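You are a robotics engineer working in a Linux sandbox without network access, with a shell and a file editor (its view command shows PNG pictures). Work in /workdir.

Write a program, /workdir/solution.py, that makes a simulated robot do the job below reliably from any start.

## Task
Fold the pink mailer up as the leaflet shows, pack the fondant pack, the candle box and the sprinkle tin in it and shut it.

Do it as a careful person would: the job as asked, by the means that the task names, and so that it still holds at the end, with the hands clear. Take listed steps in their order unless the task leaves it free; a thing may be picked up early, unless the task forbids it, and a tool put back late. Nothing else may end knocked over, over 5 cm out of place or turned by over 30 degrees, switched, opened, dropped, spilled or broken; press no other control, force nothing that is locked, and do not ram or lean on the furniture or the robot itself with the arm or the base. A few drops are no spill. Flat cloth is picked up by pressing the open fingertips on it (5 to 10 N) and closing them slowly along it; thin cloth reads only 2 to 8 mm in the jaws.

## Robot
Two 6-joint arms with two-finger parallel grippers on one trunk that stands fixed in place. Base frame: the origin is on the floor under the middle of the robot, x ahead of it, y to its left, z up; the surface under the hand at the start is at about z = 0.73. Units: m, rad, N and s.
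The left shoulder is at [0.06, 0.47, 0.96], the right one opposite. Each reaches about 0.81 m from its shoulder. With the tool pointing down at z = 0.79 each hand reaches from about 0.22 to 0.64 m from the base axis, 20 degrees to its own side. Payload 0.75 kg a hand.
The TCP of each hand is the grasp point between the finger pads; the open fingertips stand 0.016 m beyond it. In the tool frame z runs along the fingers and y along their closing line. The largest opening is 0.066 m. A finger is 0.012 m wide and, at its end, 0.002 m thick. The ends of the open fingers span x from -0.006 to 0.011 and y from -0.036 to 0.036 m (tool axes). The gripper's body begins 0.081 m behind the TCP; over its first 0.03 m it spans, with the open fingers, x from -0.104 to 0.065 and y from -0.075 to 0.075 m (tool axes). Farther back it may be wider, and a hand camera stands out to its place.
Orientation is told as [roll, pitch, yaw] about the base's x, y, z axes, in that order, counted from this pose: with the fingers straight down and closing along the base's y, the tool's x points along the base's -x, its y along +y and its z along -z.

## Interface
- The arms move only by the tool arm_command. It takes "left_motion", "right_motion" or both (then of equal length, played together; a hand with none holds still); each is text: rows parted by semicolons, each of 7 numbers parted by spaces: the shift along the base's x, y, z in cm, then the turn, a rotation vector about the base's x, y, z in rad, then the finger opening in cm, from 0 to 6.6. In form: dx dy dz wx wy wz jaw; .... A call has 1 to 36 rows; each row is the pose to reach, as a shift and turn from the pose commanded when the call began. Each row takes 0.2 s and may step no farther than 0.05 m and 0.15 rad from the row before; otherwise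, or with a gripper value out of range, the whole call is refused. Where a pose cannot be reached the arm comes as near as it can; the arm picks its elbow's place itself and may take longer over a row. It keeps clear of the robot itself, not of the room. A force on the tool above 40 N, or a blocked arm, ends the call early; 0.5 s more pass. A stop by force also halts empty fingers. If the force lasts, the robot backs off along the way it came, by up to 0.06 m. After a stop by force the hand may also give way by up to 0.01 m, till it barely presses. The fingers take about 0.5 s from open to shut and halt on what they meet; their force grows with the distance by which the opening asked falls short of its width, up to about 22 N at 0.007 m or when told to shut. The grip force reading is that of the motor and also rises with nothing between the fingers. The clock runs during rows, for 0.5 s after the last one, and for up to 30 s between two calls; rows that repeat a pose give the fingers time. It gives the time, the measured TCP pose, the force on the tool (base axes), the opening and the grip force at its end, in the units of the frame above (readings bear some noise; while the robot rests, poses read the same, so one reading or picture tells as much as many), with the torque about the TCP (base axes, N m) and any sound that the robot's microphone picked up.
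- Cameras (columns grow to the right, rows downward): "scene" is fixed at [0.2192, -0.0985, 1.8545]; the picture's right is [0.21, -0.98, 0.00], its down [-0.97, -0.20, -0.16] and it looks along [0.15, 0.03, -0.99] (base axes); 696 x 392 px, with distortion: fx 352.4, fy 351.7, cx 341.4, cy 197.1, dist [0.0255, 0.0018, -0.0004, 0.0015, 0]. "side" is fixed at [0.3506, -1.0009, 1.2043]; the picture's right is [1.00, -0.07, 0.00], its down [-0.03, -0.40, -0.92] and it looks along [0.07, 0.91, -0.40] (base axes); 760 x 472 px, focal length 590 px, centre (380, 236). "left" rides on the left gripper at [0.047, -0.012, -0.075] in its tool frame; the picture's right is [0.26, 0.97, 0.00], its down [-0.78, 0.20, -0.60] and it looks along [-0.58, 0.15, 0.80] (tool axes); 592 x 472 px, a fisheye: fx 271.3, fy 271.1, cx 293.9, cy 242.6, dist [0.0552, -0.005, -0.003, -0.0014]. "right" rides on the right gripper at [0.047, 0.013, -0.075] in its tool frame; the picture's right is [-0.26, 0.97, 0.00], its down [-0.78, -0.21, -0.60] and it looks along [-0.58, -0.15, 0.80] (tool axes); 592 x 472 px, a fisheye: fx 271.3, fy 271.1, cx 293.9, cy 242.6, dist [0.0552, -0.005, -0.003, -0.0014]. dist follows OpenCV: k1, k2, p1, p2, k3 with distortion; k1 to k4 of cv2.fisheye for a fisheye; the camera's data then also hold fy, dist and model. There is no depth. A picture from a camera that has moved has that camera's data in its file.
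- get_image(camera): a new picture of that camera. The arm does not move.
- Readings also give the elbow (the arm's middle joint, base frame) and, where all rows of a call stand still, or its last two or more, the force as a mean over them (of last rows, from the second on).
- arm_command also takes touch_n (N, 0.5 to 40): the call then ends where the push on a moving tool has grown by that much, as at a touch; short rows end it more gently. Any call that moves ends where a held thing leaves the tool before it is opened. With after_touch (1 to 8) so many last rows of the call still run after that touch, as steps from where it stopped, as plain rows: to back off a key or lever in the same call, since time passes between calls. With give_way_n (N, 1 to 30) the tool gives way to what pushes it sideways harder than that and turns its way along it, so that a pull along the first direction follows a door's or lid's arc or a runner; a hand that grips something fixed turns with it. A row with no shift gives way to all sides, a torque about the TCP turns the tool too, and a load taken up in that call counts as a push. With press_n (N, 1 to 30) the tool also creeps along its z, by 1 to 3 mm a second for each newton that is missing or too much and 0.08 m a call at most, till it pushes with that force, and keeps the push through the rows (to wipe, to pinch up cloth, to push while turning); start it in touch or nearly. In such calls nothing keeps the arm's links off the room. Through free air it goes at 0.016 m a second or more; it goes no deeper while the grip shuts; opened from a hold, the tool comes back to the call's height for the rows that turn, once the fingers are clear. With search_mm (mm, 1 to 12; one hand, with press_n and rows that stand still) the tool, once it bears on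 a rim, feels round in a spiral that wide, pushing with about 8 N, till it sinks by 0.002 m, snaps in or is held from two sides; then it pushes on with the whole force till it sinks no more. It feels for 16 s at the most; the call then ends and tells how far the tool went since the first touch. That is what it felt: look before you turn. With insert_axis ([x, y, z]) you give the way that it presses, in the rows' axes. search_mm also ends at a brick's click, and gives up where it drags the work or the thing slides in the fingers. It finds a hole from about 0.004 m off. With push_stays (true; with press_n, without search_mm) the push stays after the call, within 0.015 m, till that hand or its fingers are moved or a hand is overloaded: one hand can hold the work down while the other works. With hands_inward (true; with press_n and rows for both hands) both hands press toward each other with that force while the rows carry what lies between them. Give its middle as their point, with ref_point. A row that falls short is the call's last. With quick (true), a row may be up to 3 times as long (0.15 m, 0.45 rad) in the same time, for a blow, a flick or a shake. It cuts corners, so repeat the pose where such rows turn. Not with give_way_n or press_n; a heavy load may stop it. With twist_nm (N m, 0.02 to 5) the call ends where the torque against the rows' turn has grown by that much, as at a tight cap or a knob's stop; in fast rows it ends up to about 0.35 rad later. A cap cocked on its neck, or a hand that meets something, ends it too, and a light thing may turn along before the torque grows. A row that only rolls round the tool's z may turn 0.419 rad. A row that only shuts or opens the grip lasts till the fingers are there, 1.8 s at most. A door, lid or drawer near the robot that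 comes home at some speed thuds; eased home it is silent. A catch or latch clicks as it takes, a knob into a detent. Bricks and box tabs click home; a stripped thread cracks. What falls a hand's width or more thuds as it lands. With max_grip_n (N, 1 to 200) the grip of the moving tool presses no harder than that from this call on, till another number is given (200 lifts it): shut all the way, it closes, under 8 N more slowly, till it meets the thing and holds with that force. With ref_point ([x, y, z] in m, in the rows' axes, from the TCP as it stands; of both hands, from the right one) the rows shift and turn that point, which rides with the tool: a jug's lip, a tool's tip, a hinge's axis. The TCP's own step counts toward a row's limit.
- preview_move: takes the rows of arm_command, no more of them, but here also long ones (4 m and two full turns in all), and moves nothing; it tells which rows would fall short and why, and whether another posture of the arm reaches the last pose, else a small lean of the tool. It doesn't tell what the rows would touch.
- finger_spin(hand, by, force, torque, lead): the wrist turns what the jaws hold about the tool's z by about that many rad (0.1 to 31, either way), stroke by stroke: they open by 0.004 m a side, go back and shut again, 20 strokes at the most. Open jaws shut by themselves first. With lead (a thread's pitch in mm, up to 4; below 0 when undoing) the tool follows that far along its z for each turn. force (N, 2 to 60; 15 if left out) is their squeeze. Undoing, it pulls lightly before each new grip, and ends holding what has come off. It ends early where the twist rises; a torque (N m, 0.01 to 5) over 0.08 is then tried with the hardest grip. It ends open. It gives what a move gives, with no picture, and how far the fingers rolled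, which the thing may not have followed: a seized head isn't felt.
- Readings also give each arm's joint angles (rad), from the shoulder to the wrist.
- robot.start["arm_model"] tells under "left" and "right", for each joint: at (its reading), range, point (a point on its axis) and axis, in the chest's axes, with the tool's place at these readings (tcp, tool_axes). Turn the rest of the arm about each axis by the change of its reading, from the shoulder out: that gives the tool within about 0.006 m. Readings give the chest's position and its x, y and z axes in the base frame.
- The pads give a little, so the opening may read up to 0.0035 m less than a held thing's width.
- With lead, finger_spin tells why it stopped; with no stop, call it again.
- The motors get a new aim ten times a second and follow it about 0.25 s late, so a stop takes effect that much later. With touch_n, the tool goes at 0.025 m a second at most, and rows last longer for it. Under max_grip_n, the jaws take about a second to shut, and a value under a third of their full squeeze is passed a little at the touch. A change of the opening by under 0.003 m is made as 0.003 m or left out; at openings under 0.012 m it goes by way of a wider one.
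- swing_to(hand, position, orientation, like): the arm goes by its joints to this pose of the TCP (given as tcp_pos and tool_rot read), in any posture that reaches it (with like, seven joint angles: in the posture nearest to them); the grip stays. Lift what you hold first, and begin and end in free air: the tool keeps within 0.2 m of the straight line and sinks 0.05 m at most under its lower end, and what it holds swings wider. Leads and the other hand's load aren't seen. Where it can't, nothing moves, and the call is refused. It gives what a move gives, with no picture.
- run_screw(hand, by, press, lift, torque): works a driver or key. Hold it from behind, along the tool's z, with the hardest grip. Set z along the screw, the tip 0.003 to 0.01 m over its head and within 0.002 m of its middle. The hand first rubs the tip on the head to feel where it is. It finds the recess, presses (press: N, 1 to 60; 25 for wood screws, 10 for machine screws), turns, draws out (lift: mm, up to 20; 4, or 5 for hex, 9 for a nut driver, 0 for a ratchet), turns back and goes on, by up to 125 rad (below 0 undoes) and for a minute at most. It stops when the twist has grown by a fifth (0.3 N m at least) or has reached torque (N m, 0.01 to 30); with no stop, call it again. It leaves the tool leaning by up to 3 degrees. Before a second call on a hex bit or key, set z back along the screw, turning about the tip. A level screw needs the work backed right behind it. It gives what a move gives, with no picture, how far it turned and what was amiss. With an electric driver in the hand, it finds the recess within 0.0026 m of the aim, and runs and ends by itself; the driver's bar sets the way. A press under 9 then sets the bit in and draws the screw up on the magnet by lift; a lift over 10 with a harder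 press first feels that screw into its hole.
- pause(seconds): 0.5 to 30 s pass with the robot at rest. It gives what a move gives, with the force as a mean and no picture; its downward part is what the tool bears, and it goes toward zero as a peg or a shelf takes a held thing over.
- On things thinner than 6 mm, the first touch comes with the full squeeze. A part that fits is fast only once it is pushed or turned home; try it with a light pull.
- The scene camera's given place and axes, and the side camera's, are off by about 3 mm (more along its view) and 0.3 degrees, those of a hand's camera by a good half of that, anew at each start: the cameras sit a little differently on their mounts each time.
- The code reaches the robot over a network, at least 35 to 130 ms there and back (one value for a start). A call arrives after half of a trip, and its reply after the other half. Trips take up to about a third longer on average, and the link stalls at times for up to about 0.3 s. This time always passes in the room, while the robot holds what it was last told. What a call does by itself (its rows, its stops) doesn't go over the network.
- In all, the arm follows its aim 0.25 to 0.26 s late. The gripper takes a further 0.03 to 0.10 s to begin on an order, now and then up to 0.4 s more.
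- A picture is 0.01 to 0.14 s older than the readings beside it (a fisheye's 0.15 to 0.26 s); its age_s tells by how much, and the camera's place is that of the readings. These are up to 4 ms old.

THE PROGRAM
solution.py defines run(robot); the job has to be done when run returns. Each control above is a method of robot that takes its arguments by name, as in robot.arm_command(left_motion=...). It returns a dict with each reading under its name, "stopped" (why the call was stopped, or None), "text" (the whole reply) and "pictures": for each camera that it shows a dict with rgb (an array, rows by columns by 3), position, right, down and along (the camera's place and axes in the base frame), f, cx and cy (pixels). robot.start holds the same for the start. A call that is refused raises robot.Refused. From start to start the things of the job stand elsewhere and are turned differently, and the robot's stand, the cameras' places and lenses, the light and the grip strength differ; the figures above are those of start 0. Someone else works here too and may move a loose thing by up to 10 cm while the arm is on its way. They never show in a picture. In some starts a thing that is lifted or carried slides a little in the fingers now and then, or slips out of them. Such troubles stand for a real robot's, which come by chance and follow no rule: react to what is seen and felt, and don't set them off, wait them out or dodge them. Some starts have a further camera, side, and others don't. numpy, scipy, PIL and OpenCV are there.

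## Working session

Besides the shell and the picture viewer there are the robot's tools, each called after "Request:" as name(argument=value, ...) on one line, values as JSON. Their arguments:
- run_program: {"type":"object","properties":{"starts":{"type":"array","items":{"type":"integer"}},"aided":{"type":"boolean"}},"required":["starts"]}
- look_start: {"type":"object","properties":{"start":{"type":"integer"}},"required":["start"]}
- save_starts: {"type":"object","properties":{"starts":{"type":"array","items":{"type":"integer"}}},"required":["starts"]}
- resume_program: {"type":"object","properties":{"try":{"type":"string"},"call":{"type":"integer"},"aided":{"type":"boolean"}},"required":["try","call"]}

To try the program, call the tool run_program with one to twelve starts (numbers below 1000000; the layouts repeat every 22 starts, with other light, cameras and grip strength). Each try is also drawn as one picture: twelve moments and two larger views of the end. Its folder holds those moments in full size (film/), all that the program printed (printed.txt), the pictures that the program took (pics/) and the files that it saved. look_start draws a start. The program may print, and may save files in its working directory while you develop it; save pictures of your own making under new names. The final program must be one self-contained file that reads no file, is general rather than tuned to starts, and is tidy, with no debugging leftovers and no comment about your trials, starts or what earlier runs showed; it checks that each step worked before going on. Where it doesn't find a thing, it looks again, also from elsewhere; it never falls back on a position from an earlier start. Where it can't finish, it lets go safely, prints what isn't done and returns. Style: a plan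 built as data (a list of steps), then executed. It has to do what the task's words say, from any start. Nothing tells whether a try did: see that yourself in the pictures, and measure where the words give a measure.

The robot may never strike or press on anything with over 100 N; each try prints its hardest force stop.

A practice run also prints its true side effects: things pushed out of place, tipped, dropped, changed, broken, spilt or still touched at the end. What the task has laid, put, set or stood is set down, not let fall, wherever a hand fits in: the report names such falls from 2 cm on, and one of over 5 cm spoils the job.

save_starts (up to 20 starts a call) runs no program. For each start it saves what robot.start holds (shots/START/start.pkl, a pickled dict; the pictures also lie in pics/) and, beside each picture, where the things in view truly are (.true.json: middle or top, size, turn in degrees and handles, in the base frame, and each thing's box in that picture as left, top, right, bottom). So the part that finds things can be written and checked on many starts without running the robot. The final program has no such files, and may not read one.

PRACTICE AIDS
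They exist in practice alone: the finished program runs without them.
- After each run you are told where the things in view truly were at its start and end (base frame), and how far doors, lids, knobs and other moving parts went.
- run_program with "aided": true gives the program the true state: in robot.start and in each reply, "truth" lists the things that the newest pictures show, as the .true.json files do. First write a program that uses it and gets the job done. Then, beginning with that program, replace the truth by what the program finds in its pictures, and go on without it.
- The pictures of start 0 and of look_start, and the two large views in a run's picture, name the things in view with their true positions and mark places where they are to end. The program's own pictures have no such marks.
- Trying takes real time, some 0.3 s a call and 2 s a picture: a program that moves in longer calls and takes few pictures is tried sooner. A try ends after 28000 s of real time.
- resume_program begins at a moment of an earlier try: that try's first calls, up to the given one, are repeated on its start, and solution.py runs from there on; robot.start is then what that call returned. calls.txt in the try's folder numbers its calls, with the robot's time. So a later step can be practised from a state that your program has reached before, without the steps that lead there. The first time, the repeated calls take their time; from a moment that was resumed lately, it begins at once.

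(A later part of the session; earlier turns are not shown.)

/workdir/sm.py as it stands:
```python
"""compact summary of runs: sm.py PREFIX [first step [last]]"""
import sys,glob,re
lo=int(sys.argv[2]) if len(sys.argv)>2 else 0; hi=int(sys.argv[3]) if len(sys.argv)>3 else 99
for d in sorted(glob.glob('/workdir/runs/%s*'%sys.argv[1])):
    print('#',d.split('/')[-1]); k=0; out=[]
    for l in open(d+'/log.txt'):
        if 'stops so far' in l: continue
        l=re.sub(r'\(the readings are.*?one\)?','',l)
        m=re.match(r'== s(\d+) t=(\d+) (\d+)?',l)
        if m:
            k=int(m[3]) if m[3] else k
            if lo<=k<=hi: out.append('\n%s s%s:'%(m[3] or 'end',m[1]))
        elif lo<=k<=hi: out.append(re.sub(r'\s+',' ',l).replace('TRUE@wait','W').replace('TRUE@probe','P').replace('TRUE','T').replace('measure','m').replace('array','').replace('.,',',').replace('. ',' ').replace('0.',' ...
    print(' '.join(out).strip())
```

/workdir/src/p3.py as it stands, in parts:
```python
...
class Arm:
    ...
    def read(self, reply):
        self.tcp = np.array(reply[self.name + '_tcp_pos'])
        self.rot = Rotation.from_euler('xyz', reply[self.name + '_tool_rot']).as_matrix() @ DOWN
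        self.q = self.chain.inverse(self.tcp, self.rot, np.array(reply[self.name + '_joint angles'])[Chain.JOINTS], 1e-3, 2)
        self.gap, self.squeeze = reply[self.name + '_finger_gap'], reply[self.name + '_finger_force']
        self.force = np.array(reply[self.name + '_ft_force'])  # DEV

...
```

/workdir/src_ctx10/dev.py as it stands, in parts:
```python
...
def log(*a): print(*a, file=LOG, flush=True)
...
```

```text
truly, parts that move: pink mailer left outer wall turns from 90 (shut) to 0 (open) degrees: -0 at the start, -0.9 to 90.4 on the way, 89.6 at the end; pink mailer back wall turns from 90 (shut) to 0 (open) degrees: -0 at the start, -0 to 137.2 on the way, 91 at the end; pink mailer left back ear turns from 90 (shut) to 0 (open) degrees: 0 at the start, -3.8 to 150.9 on the way, 90 at the end; pink mailer left wall top turns from 90 (shut) to 0 (open) degrees: 0 at the start, -0.3 to 98.1 on the way, 93.7 at the end; pink mailer front wall turns from 90 (shut) to 0 (open) degrees: 0 at the start, 0 to 140.9 on the way, 89.3 at the end; pink mailer left front ear turns from 90 (shut) to 0 (open) degrees: -0 at the start, -9.3 to 163.4 on the way, 89.5 at the end; pink mailer left inner wall turns from 90 (shut) to 0 (open) degrees: 0 at the start, -0.1 to 110.6 on the way, 85.7 at the end; pink mailer right outer wall turns from 90 (shut) to 0 (open) degrees: -0 at the start, -0 to 90.5 on the way, 89.7 at the end
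lift the front wall: the card is not bent far enough
shut the lid: the card is not bent far enough

start 13: the program ran to its end; ended at 1303 s after 623 calls; force stops 0; side effects: none; picture: runs/058_start13/film.png
truly, at the start (base frame, m): pink mailer middle [0.347, -0.303, 0.731], turned -79.0 degrees; fondant pack middle [0.486, 0.041, 0.746], turned -162.0 degrees; pink mailer inside top [0.351, -0.302, 0.733], turned -79.0 degrees; candle box middle [0.521, -0.042, 0.746], turned -153.0 degrees; sprinkle tin middle [0.451, 0.124, 0.746], turned -157.0 degrees; pink mailer right back ear middle [0.462, -0.398, 0.731], turned to 0.0 degrees (shut 90.0, open 0.0); pink mailer right outer wall middle [0.373, -0.43, 0.731], turned to -0.0 degrees (shut 90.0, open 0.0); pink mailer right wall top middle [0.38, -0.469, 0.731], turned to 0.0 degrees (shut 90.0, open 0.0); pink mailer back wall middle [0.441, -0.284, 0.731], turned to -0.0 degrees (shut 90.0, open 0.0); pink mailer right inner wall middle [0.388, -0.508, 0.731], turned to 0.0 degrees (shut 90.0, open 0.0); pink mailer right lid wing middle [0.554, -0.372, 0.731], turned to 0.0 degrees (shut 90.0, open 0.0); pink mailer left inner wall middle [0.305, -0.098, 0.731], turned to 0.0 degrees (shut 90.0, open 0.0); pink mailer right front ear middle [0.278, -0.436, 0.731], turned to -0.0 degrees (shut 90.0, open 0.0); pink mailer lid middle [0.533, -0.265, 0.731], turned to -0.0 degrees (shut 90.0, open 0.0); pink mailer left wall top middle [0.313, -0.136, 0.731], turned to 0.0 degrees (shut 90.0, open 0.0); pink mailer front wall middle [0.254, -0.322, 0.731], turned to 0.0 degrees (shut 90.0, open 0.0)
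truly, at the end (base frame, m): pink mailer middle [0.338, -0.176, 0.731], turned -97.0 degrees; pink mailer right wall top middle [0.327, -0.266, 0.804], turned to 93.0 degrees (shut 90.0, open 0.0); pink mailer right outer wall middle [0.327, -0.269, 0.768], turned to 89.6 degrees (shut 90.0, open 0.0); pink mailer right inner wall middle [0.328, -0.262, 0.768], turned to 86.4 degrees (shut 90.0, open 0.0); pink mailer right lid wing middle [0.33, -0.256, 0.775], turned to 94.8 degrees (shut 90.0, open 0.0); pink mailer left wall top middle [0.349, -0.087, 0.804], turned to 93.8 degrees (shut 90.0, open 0.0); goods board middle [0.487, 0.042, 0.734], turned -157.0 degrees; pink mailer lid middle [0.338, -0.177, 0.802], turned to 91.1 degrees (shut 90.0, open 0.0); pink mailer left outer wall middle [0.349, -0.084, 0.768], turned to 89.7 degrees (shut 90.0, open 0.0); pink mailer left inner wall middle [0.348, -0.091, 0.768], turned to 85.6 degrees (shut 90.0, open 0.0); pink mailer left lid wing middle [0.349, -0.097, 0.775], turned to 94.4 degrees (shut 90.0, open 0.0); pink mailer tuck flap middle [0.282, -0.17, 0.767], turned to 88.6 degrees (shut 90.0, open 0.0); pink mailer front wall middle [0.279, -0.169, 0.768], turned to 89.3 degrees (shut 90.0, open 0.0); pink mailer back wall middle [0.396, -0.183, 0.768], turned to 91.0 degrees (shut 90.0, open 0.0)
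truly, parts that move: pink mailer right back ear turns from 90 (shut) to 0 (open) degrees: 0 at the start, -1 to 152.4 on the way, 90 at the end; pink mailer right outer wall turns from 90 (shut) to 0 (open) degrees: -0 at the start, -0 to 90.4 on the way, 89.6 at the end; pink mailer right wall top turns from 90 (shut) to 0 (open) degrees: 0 at the start, -1.3 to 95 on the way, 93 at the end; pink mailer back wall turns from 90 (shut) to 0 (open) degrees: -0 at the start, -0 to 137.9 on the way, 91 at the end; pink mailer right inner wall turns from 90 (shut) to 0 (open) degrees: 0 at the start, 0 to 111.1 on the way, 86.4 at the end; pink mailer right lid wing turns from 90 (shut) to 0 (open) degrees: 0 at the start, -1.5 to 159.7 on the way, 94.8 at the end; pink mailer left inner wall turns from 90 (shut) to 0 (open) degrees: 0 at the start, 0 to 109.8 on the way, 85.6 at the end; pink mailer right front ear turns from 90 (shut) to 0 (open) degrees: -0 at the start, -13.6 to 158.9 on the way, 89.6 at the end
lift the front wall: the card is not bent far enough

start 16: the program ran to its end; ended at 1233 s after 596 calls; force stops 0; side effects: none; picture: runs/058_start16/film.png
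truly, at the start (base frame, m): pink mailer middle [0.35, -0.341, 0.731], turned -96.0 degrees; fondant pack middle [0.426, 0.08, 0.746], turned -63.0 degrees; pink mailer inside top [0.354, -0.342, 0.733], turned -96.0 degrees; candle box middle [0.503, 0.128, 0.746], turned -54.0 degrees; sprinkle tin middle [0.35, 0.033, 0.746], turned -58.0 degrees; pink mailer back wall middle [0.445, -0.352, 0.731], turned to -0.0 degrees (shut 90.0, open 0.0); pink mailer lid middle [0.538, -0.362, 0.731], turned to -0.0 degrees (shut 90.0, open 0.0); pink mailer right back ear middle [0.431, -0.467, 0.731], turned to 0.0 degrees (shut 90.0, open 0.0); pink mailer left back ear middle [0.456, -0.236, 0.731], turned to 0.0 degrees (shut 90.0, open 0.0); pink mailer right lid wing middle [0.526, -0.471, 0.731], turned to 0.0 degrees (shut 90.0, open 0.0); pink mailer left lid wing middle [0.55, -0.253, 0.731], turned to 0.0 degrees (shut 90.0, open 0.0); pink mailer right outer wall middle [0.336, -0.471, 0.731], turned to -0.0 degrees (shut 90.0, open 0.0); pink mailer left outer wall middle [0.364, -0.212, 0.731], turned to -0.0 degrees (shut 90.0, open 0.0); pink mailer tuck flap middle [0.628, -0.372, 0.731], turned to -0.0 degrees (shut 90.0, open 0.0); pink mailer right wall top middle [0.331, -0.51, 0.731], turned to 0.0 degrees (shut 90.0, open 0.0); pink mailer front wall middle [0.255, -0.331, 0.731], turned to 0.0 degrees (shut 90.0, open 0.0)
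truly, at the end (base frame, m): pink mailer middle [0.337, -0.18, 0.731], turned -98.0 degrees; pink mailer right wall top middle [0.325, -0.269, 0.804], turned to 93.9 degrees (shut 90.0, open 0.0); pink mailer right outer wall middle [0.324, -0.272, 0.768], turned to 89.6 degrees (shut 90.0, open 0.0); goods board middle [0.428, 0.079, 0.734], turned -58.0 degrees; pink mailer right inner wall middle [0.325, -0.265, 0.768], turned to 85.5 degrees (shut 90.0, open 0.0); pink mailer right lid wing middle [0.327, -0.259, 0.775], turned to 94.0 degrees (shut 90.0, open 0.0); pink mailer left wall top middle [0.349, -0.09, 0.805], turned to 80.6 degrees (shut 90.0, open 0.0); pink mailer lid middle [0.337, -0.18, 0.803], turned to 90.7 degrees (shut 90.0, open 0.0); pink mailer left outer wall middle [0.349, -0.087, 0.768], turned to 89.7 degrees (shut 90.0, open 0.0); pink mailer left inner wall middle [0.348, -0.094, 0.77], turned to 98.8 degrees (shut 90.0, open 0.0); pink mailer tuck flap middle [0.281, -0.172, 0.768], turned to 88.9 degrees (shut 90.0, open 0.0); pink mailer front wall middle [0.278, -0.172, 0.768], turned to 89.3 degrees (shut 90.0, open 0.0); pink mailer back wall middle [0.395, -0.187, 0.768], turned to 91.0 degrees (shut 90.0, open 0.0)
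truly, parts that move: pink mailer back wall turns from 90 (shut) to 0 (open) degrees: -0 at the start, -0 to 138.3 on the way, 91 at the end; pink mailer lid turns from 90 (shut) to 0 (open) degrees: -0 at the start, -3.5 to 90.8 on the way, 90.7 at the end; pink mailer right back ear turns from 90 (shut) to 0 (open) degrees: 0 at the start, -0.9 to 157.3 on the way, 89.5 at the end; pink mailer left back ear turns from 90 (shut) to 0 (open) degrees: 0 at the start, -5.4 to 150.6 on the way, 90.1 at the end; pink mailer right lid wing turns from 90 (shut) to 0 (open) degrees: 0 at the start, -1.5 to 158.5 on the way, 94 at the end; pink mailer left lid wing turns from 90 (shut) to 0 (open) degrees: 0 at the start, -17.1 to 157.2 on the way, 93.3 at the end; pink mailer right outer wall turns from 90 (shut) to 0 (open) degrees: -0 at the start, -0 to 90.4 on the way, 89.6 at the end; pink mailer left outer wall turns from 90 (shut) to 0 (open) degrees: -0 at the start, -0.3 to 90.4 on the way, 89.7 at the end
roll the right wall over: the tabs of the right wall were not heard to click home

start 21: the program ran to its end; ended at 1268 s after 570 calls; force stops 0; side effects: none; picture: runs/058_start21/film.png
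truly, at the start (base frame, m): pink mailer middle [0.305, -0.291, 0.731], turned -90.0 degrees; fondant pack middle [0.479, 0.157, 0.746], turned -37.0 degrees; pink mailer inside top [0.309, -0.291, 0.733], turned -90.0 degrees; candle box middle [0.527, 0.233, 0.746], turned -28.0 degrees; sprinkle tin middle [0.431, 0.081, 0.746], turned -32.0 degrees; goods board middle [0.479, 0.157, 0.734], turned -32.0 degrees; pink mailer left inner wall middle [0.306, -0.082, 0.731], turned to 0.0 degrees (shut 90.0, open 0.0); pink mailer left wall top middle [0.306, -0.121, 0.731], turned to 0.0 degrees (shut 90.0, open 0.0); pink mailer left back ear middle [0.4, -0.175, 0.731], turned to 0.0 degrees (shut 90.0, open 0.0); pink mailer left outer wall middle [0.305, -0.161, 0.731], turned to -0.0 degrees (shut 90.0, open 0.0); pink mailer back wall middle [0.401, -0.291, 0.731], turned to -0.0 degrees (shut 90.0, open 0.0); pink mailer left lid wing middle [0.495, -0.182, 0.731], turned to 0.0 degrees (shut 90.0, open 0.0); pink mailer lid middle [0.495, -0.291, 0.731], turned to -0.0 degrees (shut 90.0, open 0.0); pink mailer left front ear middle [0.211, -0.174, 0.731], turned to -0.0 degrees (shut 90.0, open 0.0); pink mailer front wall middle [0.21, -0.291, 0.731], turned to 0.0 degrees (shut 90.0, open 0.0); pink mailer right back ear middle [0.399, -0.408, 0.731], turned to 0.0 degrees (shut 90.0, open 0.0)
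truly, at the end (base frame, m): pink mailer right wall top middle [0.332, -0.26, 0.804], turned to 93.3 degrees (shut 90.0, open 0.0); pink mailer right outer wall middle [0.331, -0.264, 0.768], turned to 89.6 degrees (shut 90.0, open 0.0); goods board middle [0.48, 0.156, 0.734], turned -32.0 degrees; pink mailer right inner wall middle [0.332, -0.256, 0.768], turned to 86.1 degrees (shut 90.0, open 0.0); pink mailer right lid wing middle [0.334, -0.25, 0.775], turned to 95.6 degrees (shut 90.0, open 0.0); pink mailer left wall top middle [0.355, -0.081, 0.805], turned to 81.0 degrees (shut 90.0, open 0.0); pink mailer left outer wall middle [0.355, -0.078, 0.768], turned to 89.7 degrees (shut 90.0, open 0.0); pink mailer lid middle [0.343, -0.171, 0.802], turned to 91.1 degrees (shut 90.0, open 0.0); pink mailer left inner wall middle [0.354, -0.085, 0.77], turned to 98.4 degrees (shut 90.0, open 0.0); pink mailer left lid wing middle [0.355, -0.091, 0.775], turned to 93.3 degrees (shut 90.0, open 0.0); pink mailer tuck flap middle [0.287, -0.163, 0.767], turned to 88.6 degrees (shut 90.0, open 0.0); pink mailer front wall middle [0.284, -0.163, 0.768], turned to 89.3 degrees (shut 90.0, open 0.0); pink mailer back wall middle [0.401, -0.178, 0.768], turned to 91.0 degrees (shut 90.0, open 0.0)
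truly, parts that move: pink mailer left inner wall turns from 90 (shut) to 0 (open) degrees: 0 at the start, 0 to 109.5 on the way, 98.4 at the end; pink mailer left wall top turns from 90 (shut) to 0 (open) degrees: 0 at the start, -1 to 92.8 on the way, 81 at the end; pink mailer left back ear turns from 90 (shut) to 0 (open) degrees: 0 at the start, -5 to 158 on the way, 90.1 at the end; pink mailer left outer wall turns from 90 (shut) to 0 (open) degrees: -0 at the start, -0.2 to 90.4 on the way, 89.7 at the end; pink mailer back wall turns from 90 (shut) to 0 (open) degrees: -0 at the start, -0 to 138 on the way, 91 at the end; pink mailer left lid wing turns from 90 (shut) to 0 (open) degrees: 0 at the start, -15.3 to 157.1 on the way, 93.3 at the end; pink mailer lid turns from 90 (shut) to 0 (open) degrees: -0 at the start, -3.5 to 91.3 on the way, 91.1 at the end; pink mailer left front ear turns from 90 (shut) to 0 (open) degrees: -0 at the start, -13.6 to 164.3 on the way, 90 at the end

start 6: the program ran to its end; ended at 1357 s after 621 calls; force stops 0; side effects: none; picture: runs/058_start6/film.png
truly, at the start (base frame, m): pink mailer middle [0.339, -0.312, 0.731], turned -89.0 degrees; fondant pack middle [0.538, 0.056, 0.746], turned 172.0 degrees; pink mailer inside top [0.343, -0.312, 0.733], turned -89.0 degrees; candle box middle [0.534, -0.034, 0.746], turned -179.0 degrees; sprinkle tin middle [0.542, 0.146, 0.746], turned 177.0 degrees; pink mailer back wall middle [0.435, -0.311, 0.731], turned to -0.0 degrees (shut 90.0, open 0.0); pink mailer right back ear middle [0.435, -0.427, 0.731], turned to 0.0 degrees (shut 90.0, open 0.0); pink mailer right outer wall middle [0.342, -0.442, 0.731], turned to -0.0 degrees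 (shut 90.0, open 0.0); pink mailer lid middle [0.529, -0.309, 0.731], turned to -0.0 degrees (shut 90.0, open 0.0); pink mailer left inner wall middle [0.336, -0.103, 0.731], turned to 0.0 degrees (shut 90.0, open 0.0); pink mailer right lid wing middle [0.53, -0.418, 0.731], turned to 0.0 degrees (shut 90.0, open 0.0); pink mailer left back ear middle [0.431, -0.194, 0.731], turned to 0.0 degrees (shut 90.0, open 0.0); pink mailer right wall top middle [0.342, -0.482, 0.731], turned to 0.0 degrees (shut 90.0, open 0.0); pink mailer front wall middle [0.244, -0.314, 0.731], turned to 0.0 degrees (shut 90.0, open 0.0); pink mailer left wall top middle [0.336, -0.142, 0.731], turned to 0.0 degrees (shut 90.0, open 0.0); pink mailer left outer wall middle [0.337, -0.182, 0.731], turned to -0.0 degrees (shut 90.0, open 0.0)
truly, at the end (base frame, m): pink mailer middle [0.335, -0.18, 0.731], turned -97.0 degrees; pink mailer right wall top middle [0.324, -0.27, 0.804], turned to 93.1 degrees (shut 90.0, open 0.0); pink mailer right outer wall middle [0.323, -0.273, 0.768], turned to 89.6 degrees (shut 90.0, open 0.0); pink mailer right inner wall middle [0.324, -0.266, 0.768], turned to 86.4 degrees (shut 90.0, open 0.0); pink mailer right lid wing middle [0.327, -0.258, 0.775], turned to 97.2 degrees (shut 90.0, open 0.0); pink mailer lid middle [0.336, -0.18, 0.803], turned to 90.9 degrees (shut 90.0, open 0.0); pink mailer left wall top middle [0.347, -0.091, 0.805], turned to 80.8 degrees (shut 90.0, open 0.0); pink mailer left outer wall middle [0.347, -0.087, 0.768], turned to 89.7 degrees (shut 90.0, open 0.0); pink mailer tuck flap middle [0.279, -0.173, 0.768], turned to 88.8 degrees (shut 90.0, open 0.0); pink mailer front wall middle [0.276, -0.173, 0.768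], turned to 89.3 degrees (shut 90.0, open 0.0); pink mailer left inner wall middle [0.346, -0.094, 0.77], turned to 98.6 degrees (shut 90.0, open 0.0); pink mailer back wall middle [0.393, -0.188, 0.768], turned to 91.0 degrees (shut 90.0, open 0.0); goods board middle [0.539, 0.056, 0.734], turned 178.0 degrees
truly, parts that move: pink mailer back wall turns from 90 (shut) to 0 (open) degrees: -0 at the start, -0 to 136.6 on the way, 91 at the end; pink mailer right back ear turns from 90 (shut) to 0 (open) degrees: 0 at the start, -1.2 to 155.1 on the way, 90 at the end; pink mailer right outer wall turns from 90 (shut) to 0 (open) degrees: -0 at the start, -0 to 90.4 on the way, 89.6 at the end; pink mailer lid turns from 90 (shut) to 0 (open) degrees: -0 at the start, -3.2 to 91 on the way, 90.9 at the end; pink mailer left inner wall turns from 90 (shut) to 0 (open) degrees: 0 at the start, -0.1 to 110.7 on the way, 98.6 at the end; pink mailer right lid wing turns from 90 (shut) to 0 (open) degrees: 0 at the start, -1.5 to 163.5 on the way, 97.2 at the end; pink mailer left back ear turns from 90 (shut) to 0 (open) degrees: 0 at the start, -2.5 to 155.7 on the way, 90.1 at the end; pink mailer right wall top turns from 90 (shut) to 0 (open) degrees: 0 at the start, -1.2 to 95.2 on the way, 93.1 at the end
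lift the back wall: the card is not bent far enough
lift the front wall: the card is not bent far enough

start 8: the program ran to its end; ended at 1265 s after 621 calls; force stops 0; side effects: none; picture: runs/058_start8/film.png
truly, at the start (base frame, m): pink mailer middle [0.371, -0.272, 0.731], turned -106.0 degrees; fondant pack middle [0.364, 0.128, 0.746], turned 90.0 degrees; pink mailer inside top [0.375, -0.273, 0.733], turned -106.0 degrees; candle box middle [0.274, 0.12, 0.746], turned 99.0 degrees; sprinkle tin middle [0.454, 0.136, 0.746], turned 95.0 degrees; pink mailer front wall middle [0.28, -0.245, 0.731], turned to 0.0 degrees (shut 90.0, open 0.0); pink mailer left outer wall middle [0.408, -0.147, 0.731], turned to -0.0 degrees (shut 90.0, open 0.0); pink mailer left front ear middle [0.314, -0.133, 0.731], turned to -0.0 degrees (shut 90.0, open 0.0); pink mailer left wall top middle [0.419, -0.109, 0.731], turned to 0.0 degrees (shut 90.0, open 0.0); pink mailer back wall middle [0.463, -0.299, 0.731], turned to -0.0 degrees (shut 90.0, open 0.0); pink mailer left back ear middle [0.495, -0.187, 0.731], turned to 0.0 degrees (shut 90.0, open 0.0); pink mailer left inner wall middle [0.431, -0.071, 0.731], turned to 0.0 degrees (shut 90.0, open 0.0); pink mailer right front ear middle [0.248, -0.357, 0.731], turned to -0.0 degrees (shut 90.0, open 0.0); pink mailer right outer wall middle [0.334, -0.396, 0.731], turned to -0.0 degrees (shut 90.0, open 0.0); goods board middle [0.364, 0.128, 0.734], turned 95.0 degrees; pink mailer right back ear middle [0.429, -0.41, 0.731], turned to 0.0 degrees (shut 90.0, open 0.0)
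truly, at the end (base frame, m): goods board middle [0.365, 0.127, 0.734], turned 95.0 degrees; pink mailer right wall top middle [0.319, -0.267, 0.804], turned to 94.1 degrees (shut 90.0, open 0.0); pink mailer right outer wall middle [0.319, -0.27, 0.768], turned to 89.6 degrees (shut 90.0, open 0.0); pink mailer right inner wall middle [0.32, -0.263, 0.768], turned to 85.4 degrees (shut 90.0, open 0.0); pink mailer right lid wing middle [0.322, -0.256, 0.775], turned to 96.4 degrees (shut 90.0, open 0.0); pink mailer left wall top middle [0.337, -0.088, 0.805], turned to 81.4 degrees (shut 90.0, open 0.0); pink mailer lid middle [0.328, -0.177, 0.802], turned to 91.1 degrees (shut 90.0, open 0.0); pink mailer left outer wall middle [0.337, -0.084, 0.768], turned to 89.7 degrees (shut 90.0, open 0.0); pink mailer left inner wall middle [0.336, -0.091, 0.77], turned to 98.0 degrees (shut 90.0, open 0.0); pink mailer front wall middle [0.269, -0.172, 0.768], turned to 89.3 degrees (shut 90.0, open 0.0); pink mailer tuck flap middle [0.272, -0.172, 0.767], turned to 88.5 degrees (shut 90.0, open 0.0); pink mailer back wall middle [0.386, -0.183, 0.768], turned to 91.0 degrees (shut 90.0, open 0.0)
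truly, parts that move: pink mailer front wall turns from 90 (shut) to 0 (open) degrees: 0 at the start, 0 to 144.2 on the way, 89.3 at the end; pink mailer left outer wall turns from 90 (shut) to 0 (open) degrees: -0 at the start, -0.4 to 90.4 on the way, 89.7 at the end; pink mailer left front ear turns from 90 (shut) to 0 (open) degrees: -0 at the start, -17.3 to 165.6 on the way, 90.9 at the end; pink mailer left wall top turns from 90 (shut) to 0 (open) degrees: 0 at the start, -0.3 to 99 on the way, 81.4 at the end; pink mailer back wall turns from 90 (shut) to 0 (open) degrees: -0 at the start, -0 to 138.3 on the way, 91 at the end; pink mailer left back ear turns from 90 (shut) to 0 (open) degrees: 0 at the start, -5.5 to 156.2 on the way, 90 at the end; pink mailer left inner wall turns from 90 (shut) to 0 (open) degrees: 0 at the start, 0 to 110.8 on the way, 98 at the end; pink mailer right front ear turns from 90 (shut) to 0 (open) degrees: -0 at the start, -17.3 to 160.3 on the way, 89.5 at the end
lift the front wall: the card is not bent far enough
shut the lid: the card is not bent far enough

start 10: the program ran to its end; ended at 1260 s after 640 calls; force stops 0; side effects: none; picture: runs/058_start10/film.png
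truly, at the start (base frame, m): pink mailer middle [0.288, -0.285, 0.731], turned -88.0 degrees; fondant pack middle [0.411, 0.116, 0.746], turned -118.0 degrees; pink mailer inside top [0.292, -0.285, 0.733], turned -88.0 degrees; candle box middle [0.493, 0.081, 0.746], turned -109.0 degrees; sprinkle tin middle [0.328, 0.152, 0.746], turned -113.0 degrees; pink mailer back wall middle [0.384, -0.282, 0.731], turned to -0.0 degrees (shut 90.0, open 0.0); pink mailer left back ear middle [0.379, -0.166, 0.731], turned to 0.0 degrees (shut 90.0, open 0.0); pink mailer left outer wall middle [0.284, -0.155, 0.731], turned to -0.0 degrees (shut 90.0, open 0.0); pink mailer left wall top middle [0.283, -0.115, 0.731], turned to 0.0 degrees (shut 90.0, open 0.0); pink mailer lid middle [0.478, -0.279, 0.731], turned to -0.0 degrees (shut 90.0, open 0.0); pink mailer left lid wing middle [0.474, -0.17, 0.731], turned to 0.0 degrees (shut 90.0, open 0.0); pink mailer front wall middle [0.193, -0.288, 0.731], turned to 0.0 degrees (shut 90.0, open 0.0); pink mailer left front ear middle [0.191, -0.172, 0.731], turned to -0.0 degrees (shut 90.0, open 0.0); pink mailer left inner wall middle [0.282, -0.076, 0.731], turned to 0.0 degrees (shut 90.0, open 0.0); pink mailer right back ear middle [0.386, -0.399, 0.731], turned to 0.0 degrees (shut 90.0, open 0.0); pink mailer right outer wall middle [0.292, -0.415, 0.731], turned to -0.0 degrees (shut 90.0, open 0.0)
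truly, at the end (base frame, m): goods board middle [0.411, 0.115, 0.734], turned -113.0 degrees; pink mailer right wall top middle [0.329, -0.258, 0.804], turned to 93.5 degrees (shut 90.0, open 0.0); pink mailer right outer wall middle [0.329, -0.261, 0.768], turned to 89.7 degrees (shut 90.0, open 0.0); pink mailer right inner wall middle [0.33, -0.254, 0.768], turned to 85.9 degrees (shut 90.0, open 0.0); pink mailer right lid wing middle [0.332, -0.247, 0.775], turned to 96.4 degrees (shut 90.0, open 0.0); pink mailer left wall top middle [0.351, -0.079, 0.804], turned to 93.9 degrees (shut 90.0, open 0.0); pink mailer left outer wall middle [0.352, -0.076, 0.768], turned to 89.7 degrees (shut 90.0, open 0.0); pink mailer left inner wall middle [0.351, -0.083, 0.768], turned to 85.5 degrees (shut 90.0, open 0.0); pink mailer left lid wing middle [0.351, -0.089, 0.775], turned to 93.5 degrees (shut 90.0, open 0.0); pink mailer lid middle [0.34, -0.168, 0.802], turned to 91.0 degrees (shut 90.0, open 0.0); pink mailer tuck flap middle [0.284, -0.161, 0.767], turned to 88.6 degrees (shut 90.0, open 0.0); pink mailer front wall middle [0.281, -0.161, 0.768], turned to 89.3 degrees (shut 90.0, open 0.0); pink mailer back wall middle [0.398, -0.176, 0.768], turned to 91.0 degrees (shut 90.0, open 0.0)
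truly, parts that move: pink mailer back wall turns from 90 (shut) to 0 (open) degrees: -0 at the start, -0 to 136.4 on the way, 91 at the end; pink mailer left back ear turns from 90 (shut) to 0 (open) degrees: 0 at the start, -2.6 to 152.8 on the way, 90 at the end; pink mailer left outer wall turns from 90 (shut) to 0 (open) degrees: -0 at the start, -0.5 to 90.4 on the way, 89.7 at the end; pink mailer left wall top turns from 90 (shut) to 0 (open) degrees: 0 at the start, -0.9 to 98.6 on the way, 93.9 at the end; pink mailer lid turns from 90 (shut) to 0 (open) degrees: -0 at the start, -3.1 to 91.3 on the way, 91 at the end; pink mailer left lid wing turns from 90 (shut) to 0 (open) degrees: 0 at the start, -19.1 to 157.7 on the way, 93.5 at the end; pink mailer front wall turns from 90 (shut) to 0 (open) degrees: 0 at the start, 0 to 141.8 on the way, 89.3 at the end; pink mailer left front ear turns from 90 (shut) to 0 (open) degrees: -0 at the start, -11.4 to 164.5 on the way, 89.8 at the end
lift the front wall: the card is not bent far enough

start 12: the program ran to its end; ended at 1216 s after 580 calls; force stops 0; side effects: none; picture: runs/058_start12/film.png
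truly, at the start (base frame, m): pink mailer middle [0.366, -0.311, 0.731], turned -75.0 degrees; fondant pack middle [0.463, 0.101, 0.746], turned -112.0 degrees; pink mailer inside top [0.369, -0.309, 0.733], turned -75.0 degrees; candle box middle [0.549, 0.074, 0.746], turned -103.0 degrees; sprinkle tin middle [0.377, 0.127, 0.746], turned -107.0 degrees; goods board middle [0.463, 0.101, 0.734], turned -107.0 degrees; pink mailer left outer wall middle [0.331, -0.185, 0.731], turned to -0.0 degrees (shut 90.0, open 0.0); pink mailer left inner wall middle [0.31, -0.109, 0.731], turned to 0.0 degrees (shut 90.0, open 0.0); pink mailer left wall top middle [0.32, -0.147, 0.731], turned to 0.0 degrees (shut 90.0, open 0.0); pink mailer left back ear middle [0.425, -0.173, 0.731], turned to 0.0 degrees (shut 90.0, open 0.0); pink mailer left front ear middle [0.244, -0.223, 0.731], turned to -0.0 degrees (shut 90.0, open 0.0); pink mailer back wall middle [0.458, -0.285, 0.731], turned to -0.0 degrees (shut 90.0, open 0.0); pink mailer front wall middle [0.274, -0.336, 0.731], turned to 0.0 degrees (shut 90.0, open 0.0); pink mailer left lid wing middle [0.519, -0.155, 0.731], turned to 0.0 degrees (shut 90.0, open 0.0); pink mailer lid middle [0.548, -0.26, 0.731], turned to -0.0 degrees (shut 90.0, open 0.0); pink mailer right outer wall middle [0.4, -0.436, 0.731], turned to -0.0 degrees (shut 90.0, open 0.0)
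truly, at the end (base frame, m): pink mailer right wall top middle [0.325, -0.263, 0.804], turned to 93.6 degrees (shut 90.0, open 0.0); pink mailer right outer wall middle [0.325, -0.267, 0.768], turned to 89.6 degrees (shut 90.0, open 0.0); pink mailer right inner wall middle [0.326, -0.26, 0.768], turned to 85.8 degrees (shut 90.0, open 0.0); pink mailer right lid wing middle [0.328, -0.252, 0.775], turned to 97.2 degrees (shut 90.0, open 0.0); goods board middle [0.464, 0.1, 0.734], turned -107.0 degrees; pink mailer left wall top middle [0.35, -0.085, 0.805], turned to 81.3 degrees (shut 90.0, open 0.0); pink mailer left outer wall middle [0.35, -0.081, 0.768], turned to 89.7 degrees (shut 90.0, open 0.0); pink mailer lid middle [0.338, -0.174, 0.802], turned to 91.1 degrees (shut 90.0, open 0.0); pink mailer left inner wall middle [0.349, -0.088, 0.77], turned to 98.0 degrees (shut 90.0, open 0.0); pink mailer left lid wing middle [0.35, -0.096, 0.775], turned to 96.1 degrees (shut 90.0, open 0.0); pink mailer tuck flap middle [0.282, -0.166, 0.767], turned to 88.6 degrees (shut 90.0, open 0.0); pink mailer front wall middle [0.279, -0.166, 0.768], turned to 89.3 degrees (shut 90.0, open 0.0); pink mailer back wall middle [0.395, -0.182, 0.768], turned to 91.0 degrees (shut 90.0, open 0.0)
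truly, parts that move: pink mailer left outer wall turns from 90 (shut) to 0 (open) degrees: -0 at the start, -0.2 to 90.4 on the way, 89.7 at the end; pink mailer left inner wall turns from 90 (shut) to 0 (open) degrees: 0 at the start, 0 to 110.2 on the way, 98 at the end; pink mailer left wall top turns from 90 (shut) to 0 (open) degrees: 0 at the start, -0.3 to 98 on the way, 81.3 at the end; pink mailer left back ear turns from 90 (shut) to 0 (open) degrees: 0 at the start, -4.5 to 154.5 on the way, 90.1 at the end; pink mailer left front ear turns from 90 (shut) to 0 (open) degrees: -0 at the start, -14.4 to 164.3 on the way, 90 at the end; pink mailer back wall turns from 90 (shut) to 0 (open) degrees: -0 at the start, -0 to 137.7 on the way, 91 at the end; pink mailer front wall turns from 90 (shut) to 0 (open) degrees: 0 at the start, 0 to 143.3 on the way, 89.3 at the end; pink mailer left lid wing turns from 90 (shut) to 0 (open) degrees: 0 at the start, -15.7 to 161.9 on the way, 96.1 at the end

start 19: the program ran to its end; ended at 1604 s after 735 calls; force stops 0; side effects: none; picture: runs/058_start19/film.png
truly, at the start (base frame, m): pink mailer middle [0.329, -0.326, 0.731], turned -100.0 degrees; fondant pack middle [0.432, 0.081, 0.746], turned -130.0 degrees; pink mailer inside top [0.332, -0.327, 0.733], turned -100.0 degrees; candle box middle [0.506, 0.03, 0.746], turned -121.0 degrees; sprinkle tin middle [0.358, 0.132, 0.746], turned -125.0 degrees; pink mailer back wall middle [0.423, -0.343, 0.731], turned to -0.0 degrees (shut 90.0, open 0.0); pink mailer left back ear middle [0.441, -0.228, 0.731], turned to 0.0 degrees (shut 90.0, open 0.0); pink mailer left outer wall middle [0.351, -0.198, 0.731], turned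 to -0.0 degrees (shut 90.0, open 0.0); pink mailer front wall middle [0.235, -0.31, 0.731], turned to 0.0 degrees (shut 90.0, open 0.0); pink mailer left inner wall middle [0.364, -0.12, 0.731], turned to 0.0 degrees (shut 90.0, open 0.0); goods board middle [0.432, 0.081, 0.734], turned -125.0 degrees; pink mailer left wall top middle [0.358, -0.159, 0.731], turned to 0.0 degrees (shut 90.0, open 0.0); pink mailer right back ear middle [0.401, -0.457, 0.731], turned to 0.0 degrees (shut 90.0, open 0.0); pink mailer lid middle [0.515, -0.359, 0.731], turned to -0.0 degrees (shut 90.0, open 0.0); pink mailer right outer wall middle [0.306, -0.454, 0.731], turned to -0.0 degrees (shut 90.0, open 0.0); pink mailer left front ear middle [0.256, -0.195, 0.731], turned to -0.0 degrees (shut 90.0, open 0.0)
truly, at the end (base frame, m): pink mailer right wall top middle [0.323, -0.274, 0.804], turned to 94.2 degrees (shut 90.0, open 0.0); pink mailer right outer wall middle [0.322, -0.278, 0.768], turned to 89.7 degrees (shut 90.0, open 0.0); pink mailer right inner wall middle [0.323, -0.271, 0.768], turned to 85.2 degrees (shut 90.0, open 0.0); pink mailer right lid wing middle [0.325, -0.264, 0.775], turned to 95.9 degrees (shut 90.0, open 0.0); goods board middle [0.432, 0.082, 0.734], turned -124.0 degrees; pink mailer left wall top middle [0.344, -0.095, 0.805], turned to 88.5 degrees (shut 90.0, open 0.0); pink mailer lid middle [0.334, -0.185, 0.802], turned to 91.1 degrees (shut 90.0, open 0.0); pink mailer left outer wall middle [0.345, -0.092, 0.768], turned to 89.6 degrees (shut 90.0, open 0.0); pink mailer front wall middle [0.274, -0.178, 0.768], turned to 89.3 degrees (shut 90.0, open 0.0); pink mailer tuck flap middle [0.277, -0.178, 0.767], turned to 88.5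 degrees (shut 90.0, open 0.0); pink mailer left inner wall middle [0.344, -0.099, 0.769], turned to 90.9 degrees (shut 90.0, open 0.0); pink mailer left lid wing middle [0.344, -0.106, 0.775], turned to 94.5 degrees (shut 90.0, open 0.0); pink mailer back wall middle [0.391, -0.192, 0.768], turned to 91.0 degrees (shut 90.0, open 0.0)
truly, parts that move: pink mailer back wall turns from 90 (shut) to 0 (open) degrees: -0 at the start, -0 to 137.7 on the way, 91 at the end; pink mailer left back ear turns from 90 (shut) to 0 (open) degrees: 0 at the start, -4.1 to 155.7 on the way, 90 at the end; pink mailer left outer wall turns from 90 (shut) to 0 (open) degrees: -0 at the start, -0.8 to 90.4 on the way, 89.6 at the end; pink mailer front wall turns from 90 (shut) to 0 (open) degrees: 0 at the start, 0 to 143.4 on the way, 89.3 at the end; pink mailer left inner wall turns from 90 (shut) to 0 (open) degrees: 0 at the start, 0 to 110.1 on the way, 90.9 at the end; pink mailer left wall top turns from 90 (shut) to 0 (open) degrees: 0 at the start, -0.3 to 98.1 on the way, 88.5 at the end; pink mailer right back ear turns from 90 (shut) to 0 (open) degrees: 0 at the start, -1 to 154.5 on the way, 89.5 at the end; pink mailer lid turns from 90 (shut) to 0 (open) degrees: -0 at the start, -3.5 to 91.3 on the way, 91.1 at the end
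lift the back wall: the card is not bent far enough
lift the front wall: the card is not bent far enough
lift the right edge: the left arm stopped short (out of reach)
lift the right edge: the left arm stopped short (out of reach)
lift the right edge: the left arm stopped short (out of reach)
shut the lid: the card is not bent far enough

start 20: the program ran to its end; ended at 1298 s after 631 calls; force stops 0; side effects: none; picture: runs/058_start20/film.png
truly, at the start (base frame, m): pink mailer middle [0.268, -0.295, 0.731], turned -73.0 degrees; fondant pack middle [0.359, 0.106, 0.746], turned 83.0 degrees; pink mailer inside top [0.271, -0.293, 0.733], turned -73.0 degrees; candle box middle [0.269, 0.109, 0.746], turned 92.0 degrees; sprinkle tin middle [0.449, 0.103, 0.746], turned 88.0 degrees; goods board middle [0.359, 0.106, 0.734], turned 88.0 degrees; pink mailer left lid wing middle [0.417, -0.135, 0.731], turned to 0.0 degrees (shut 90.0, open 0.0); pink mailer left inner wall middle [0.206, -0.095, 0.731], turned to 0.0 degrees (shut 90.0, open 0.0); pink mailer left back ear middle [0.323, -0.156, 0.731], turned to 0.0 degrees (shut 90.0, open 0.0); pink mailer back wall middle [0.359, -0.267, 0.731], turned to -0.0 degrees (shut 90.0, open 0.0); pink mailer left wall top middle [0.218, -0.132, 0.731], turned to 0.0 degrees (shut 90.0, open 0.0); pink mailer lid middle [0.449, -0.239, 0.731], turned to -0.0 degrees (shut 90.0, open 0.0); pink mailer right back ear middle [0.392, -0.378, 0.731], turned to 0.0 degrees (shut 90.0, open 0.0); pink mailer left outer wall middle [0.229, -0.17, 0.731], turned to -0.0 degrees (shut 90.0, open 0.0); pink mailer right lid wing middle [0.48, -0.344, 0.731], turned to 0.0 degrees (shut 90.0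, open 0.0); pink mailer right outer wall middle [0.306, -0.419, 0.731], turned to -0.0 degrees (shut 90.0, open 0.0)
truly, at the end (base frame, m): pink mailer middle [0.339, -0.172, 0.731], turned -98.0 degrees; goods board middle [0.359, 0.106, 0.734], turned 88.0 degrees; pink mailer right wall top middle [0.326, -0.262, 0.804], turned to 93.0 degrees (shut 90.0, open 0.0); pink mailer right outer wall middle [0.325, -0.265, 0.768], turned to 89.7 degrees (shut 90.0, open 0.0); pink mailer right inner wall middle [0.326, -0.258, 0.768], turned to 86.4 degrees (shut 90.0, open 0.0); pink mailer right lid wing middle [0.328, -0.252, 0.776], turned to 94.0 degrees (shut 90.0, open 0.0); pink mailer left wall top middle [0.352, -0.083, 0.805], turned to 80.6 degrees (shut 90.0, open 0.0); pink mailer left outer wall middle [0.352, -0.08, 0.768], turned to 89.7 degrees (shut 90.0, open 0.0); pink mailer left inner wall middle [0.351, -0.087, 0.77], turned to 98.7 degrees (shut 90.0, open 0.0); pink mailer lid middle [0.339, -0.172, 0.803], turned to 90.3 degrees (shut 90.0, open 0.0); pink mailer tuck flap middle [0.283, -0.164, 0.769], turned to 89.4 degrees (shut 90.0, open 0.0); pink mailer front wall middle [0.28, -0.164, 0.768], turned to 89.3 degrees (shut 90.0, open 0.0); pink mailer back wall middle [0.397, -0.181, 0.768], turned to 91.0 degrees (shut 90.0, open 0.0)
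truly, parts that move: pink mailer left lid wing turns from 90 (shut) to 0 (open) degrees: 0 at the start, -16.3 to 170.9 on the way, 102.1 at the end; pink mailer left inner wall turns from 90 (shut) to 0 (open) degrees: 0 at the start, -0.1 to 110.1 on the way, 98.7 at the end; pink mailer left back ear turns from 90 (shut) to 0 (open) degrees: 0 at the start, -3.2 to 156.2 on the way, 90.1 at the end; pink mailer back wall turns from 90 (shut) to 0 (open) degrees: -0 at the start, -0 to 136.8 on the way, 91 at the end; pink mailer left wall top turns from 90 (shut) to 0 (open) degrees: 0 at the start, -0.3 to 98.1 on the way, 80.6 at the end; pink mailer lid turns from 90 (shut) to 0 (open) degrees: -0 at the start, -3.4 to 90.5 on the way, 90.3 at the end; pink mailer right back ear turns from 90 (shut) to 0 (open) degrees: 0 at the start, -1.1 to 158.7 on the way, 90.4 at the end; pink mailer left outer wall turns from 90 (shut) to 0 (open) degrees: -0 at the start, -0.2 to 90.4 on the way, 89.7 at the end
lift the front wall: the card is not bent far enough
fold the left wing: the card is not bent far enough
```

```bash
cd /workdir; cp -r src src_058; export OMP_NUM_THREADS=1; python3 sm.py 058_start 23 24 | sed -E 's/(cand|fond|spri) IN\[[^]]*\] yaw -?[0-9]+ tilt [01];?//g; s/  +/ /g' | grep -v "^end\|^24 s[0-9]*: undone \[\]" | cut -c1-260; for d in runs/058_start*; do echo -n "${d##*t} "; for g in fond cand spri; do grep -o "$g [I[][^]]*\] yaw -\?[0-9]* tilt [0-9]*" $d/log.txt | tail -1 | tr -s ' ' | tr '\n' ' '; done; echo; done
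```

```text
# 058_start0
23 s557: P (.335 -.169 -7) lid=46 tuck=114 P lid=65; W lid=91 tuck=89; W m@587 lid 91/91; 
# 058_start1
23 s589: P lid=44 tuck=117 lt=95 li=86; P lid=62 tuck=125; W lid=91 tuck=89; m@620 lid 88/90; 
# 058_start10
23 s584: P lid=45 tuck=114; P lid=67 tuck=109; W lid=91 tuck=88; m@621 lid 104/91; 
# 058_start12
23 s537: P lid=46 tuck=114; P lid=67; W lid=91 tuck=88; m@561 lid 89/91; 
# 058_start13
23 s567: P lid=45 tuck=115 lt=94 li=86; P lid=66; W lid=91 tuck=88; m@604 lid 89/91; 
24 s605: m@612 lid 89/91; undone []; 
# 058_start16
23 s552: P lid=44 tuck=117 P lid=65 tuck=111; W lid=91 tuck=89; m@577 lid 92/91; 
24 s578: m@585 lid 89/91; undone []; 
# 058_start19
23 s667: TEXT 685 stopped in row 19 (right hand): the held thing left the tool; the commanded pose is now the md one; P lid=43 tuck=114 lt=89; P (.339 -.183 -6) lid=61 tuck=107 W (.334 -.185 -7) lid=86 tuck=94 W lid=77 tuck=100; m@698 lid 78/77; FAILED@698 the
23 s700: W lid=91 tuck=88; m@714 lid 90/91; T li=91; 
# 058_start20
23 s587: P lid=44 tuck=114; P lid=65 tuck=109; W lid=90 tuck=89; m@612 lid 104/90; 
24 s613: m@620 lid 88/90; undone []; 
# 058_start21
23 s526: P lid=44 tuck=115; P lid=66; W lid=91 tuck=88; m@551 lid 103/91; 
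# 058_start6
23 s577: P lid=45 tuck=114 P lid=65; W lid=91 tuck=89; m@602 lid 89/91; 
24 s603: m@610 lid 89/91; undone []; 
# 058_start7
23 s597: TEXT 620 stopped in row 20 (right hand): the held thing left the tool; the commanded pose is now the md one; P lid=47 tuck=111; P lid=60; W (.338 -.180 -10) lid=86 tuck=94 W lid=78 tuck=100; m@636 lid 78/78; FAILED@636 the card is not bent far enough 
23 s638: W lid=91 tuck=88; m@655 lid 89/91; 
# 058_start8
23 s557: P (.328 -.176 -6) lid=44 tuck=114 P lid=63; W lid=89 tuck=91 W lid=79 tuck=99; m@583 lid 80/79 tuck 90/99; FAILED@583 the card is not bent far enough []; 
23 s585: look r@587 59/50 tuck 90/99; W lid=91 tuck=88; m@602 lid 90/91; 
0 fond IN[ 18. -31. 12.] yaw 0 tilt 0 cand IN[ 9. 28. 11.] yaw -6 tilt 0 spri IN[21. -1. 28.] yaw -53 tilt 0 
1 fond IN[ 12. -32. 11.] yaw 180 tilt 0 cand IN[ 9. 32. 11.] yaw 180 tilt 0 spri IN[18. -2. 28.] yaw 61 tilt 0 
10 fond IN[ 11. -34. 11.] yaw -1 tilt 0 cand IN[10. 30. 11.] yaw -1 tilt 0 spri IN[14. -3. 28.] yaw -28 tilt 0 
12 fond IN[ 15. -28. 11.] yaw 0 tilt 0 cand IN[ 4. 33. 11.] yaw -7 tilt 0 spri IN[16. 6. 28.] yaw -94 tilt 0 
13 fond IN[ 6. -32. 11.] yaw 180 tilt 0 cand IN[ 9. 32. 11.] yaw 179 tilt 0 spri IN[16. -0. 28.] yaw -152 tilt 0 
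16 fond IN[ 11. -30. 11.] yaw 0 tilt 0 cand IN[ 8. 30. 12.] yaw 0 tilt 0 spri IN[20. -0. 29.] yaw 35 tilt 0 
19 fond IN[ 11. -33. 11.] yaw 1 tilt 0 cand IN[ 5. 33. 11.] yaw 181 tilt 0 spri IN[16. 3. 28.] yaw -40 tilt 0 
20 fond IN[ 10. -34. 11.] yaw 181 tilt 0 cand IN[ 7. 28. 11.] yaw -5 tilt 0 spri IN[18. -3. 28.] yaw 97 tilt 0 
21 fond IN[ 6. -32. 11.] yaw -4 tilt 0 cand IN[ 3. 32. 11.] yaw -7 tilt 0 spri IN[13. 2. 28.] yaw -26 tilt 0 
6 fond IN[ 10. -32. 11.] yaw 180 tilt 0 cand IN[ 8. 33. 11.] yaw 181 tilt 0 spri IN[17. 0. 28.] yaw 176 tilt 0 
7 fond IN[ 12. -30. 11.] yaw 7 tilt 0 cand IN[ 5. 32. 11.] yaw 0 tilt 0 spri IN[18. 0. 28.] yaw 44 tilt 0 
8 fond IN[ 13. -33. 11.] yaw 179 tilt 0 cand IN[ 5. 32. 11.] yaw -172 tilt 0 spri IN[16. 1. 28.] yaw 100 tilt 0 
```

```bash
cd /workdir && export OMP_NUM_THREADS=1; python3 sm.py 058_start19 5 7 | cut -c1-420; cat > fp.py <<'E'
"""peak forces per step and hand"""
import sys,glob,re,pickle,numpy as np
R={}
for d in sorted(glob.glob('/workdir/runs/%s*'%sys.argv[1])):
    T=pickle.load(open(d+'/trace.pkl','rb')); marks=[(int(a),int(b) if b else 99) for a,b in re.findall(r'== s(\d+) t=\d+ (\d+)?',open(d+'/log.txt').read())]
    for r in T:
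        k=[m[1] for m in marks if m[0]<r['n']][-1]
        for h in ('left','right'): e=R.setdefault((k,h),{}); e[d]=max(e.get(d,0),np.linalg.norm(r[h]['force']))
for k,e in sorted(R.items()):
    v=sorted(e.values())
    if v[-1]>31: print(k,np.round(v).astype(int))
E
python3 fp.py 058; grep -h "FORCE\|limit at" runs/058_start1/log.txt | cut -c1-200
```

```text
# 058_start19
5 s169: carry [ 400 -270 1.]; T (.396 -.270 9); W back=56 rbe=154; m@196 rbe 92/92; T rbe=92; 
6 s197: W front=70 rfe=158; m@208 rfe 95/94; T rfe=94; 
7 s209: carry [ 400 -270 35.]; T (.388 -.277 35) front=84 back=60; TEXT 227 left hand out of reach, approached as far as the arm can: row 8 (row 8: the arm would meet the robot's body; short by .013 m and .017 rad); FAILED@227 the left arm stopped short (out of reach) ['hold_flap:1066', 'press_on:1058']; 
7 s242: FAILED@246 the left arm stopped short (out of reach) ['hold_flap:1066', 'press_on:1058']; T (.387 -.271 34); 
7 s261: FAILED@265 the left arm stopped short (out of reach) ['hold_flap:1066', 'press_on:1058']; T (.386 -.265 33); 
7 s280: carry [ 400 -270 35.]; T (.397 -.271 34); W (.399 -.272 35 tilt 1) ro=15 rt=16 ri=22; m@314 ri 13/9; T (.398 -.273 35) ro=2 rt=5 ri=9;
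(1, 'left') [26 27 29 29 29 31 31 31 32 33 34 36]
(2, 'left') [27 28 29 29 30 31 31 32 33 33 34 37]
(3, 'left') [26 28 28 29 29 29 29 30 33 34 34 37]
(4, 'left') [27 27 28 28 28 28 29 30 30 30 30 33]
(5, 'left') [25 26 26 27 29 29 29 29 29 30 31 32]
(7, 'left') [27 28 29 29 30 31 31 32 33 34 34 37]
(8, 'left') [26 27 28 28 28 28 28 28 29 29 30 32]
(10, 'right') [22 25 25 28 28 29 32 33 33 34 34 36]
(11, 'left') [30 32 32 32 33 34 34 34 34 35 38 38]
(12, 'left') [28 29 30 30 31 31 32 32 32 32 34 35]
(13, 'left') [28 28 30 30 30 30 31 31 31 32 32 34]
(14, 'left') [27 29 29 29 29 29 30 30 31 31 31 33]
(15, 'left') [27 28 28 29 29 29 30 30 30 31 31 32]
(16, 'left') [28 28 28 29 29 29 30 30 31 31 32 32]
(16, 'right') [24 29 31 31 32 33 34 34 34 37 37 38]
(20, 'right') [30 30 31 31 32 32 34 34 35 35 35 37]
(21, 'right') [27 27 27 27 28 29 30 30 31 32 34 34]
(22, 'left') [29 30 31 31 31 32 32 32 32 32 33 33]
   TEXT 96 stopped in row 10 (left hand): the force on the tool passed its limit at 40 N (the readings are from after the stop); the commanded pose is now the measured one
   FAILED@96 the left arm stopped short (stopped in row 10 (left hand): the force on the tool passed its limit at 40 N (the readings are from after the stop); the commanded pose is now the measured on
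   FORCE 332 [array([-5., 12., 35.]), array([ 5.,  1., -0.])]
   TEXT 525 stopped in row 11 (right hand): the force on the tool passed its limit at 40 N (the readings are from after the stop); the commanded pose is now the measured on
   FAILED@525 the right arm stopped short (stopped in row 11 (right hand): the force on the tool passed its limit at 40 N (the readings are from after the stop); the commanded pose is now the measured
```

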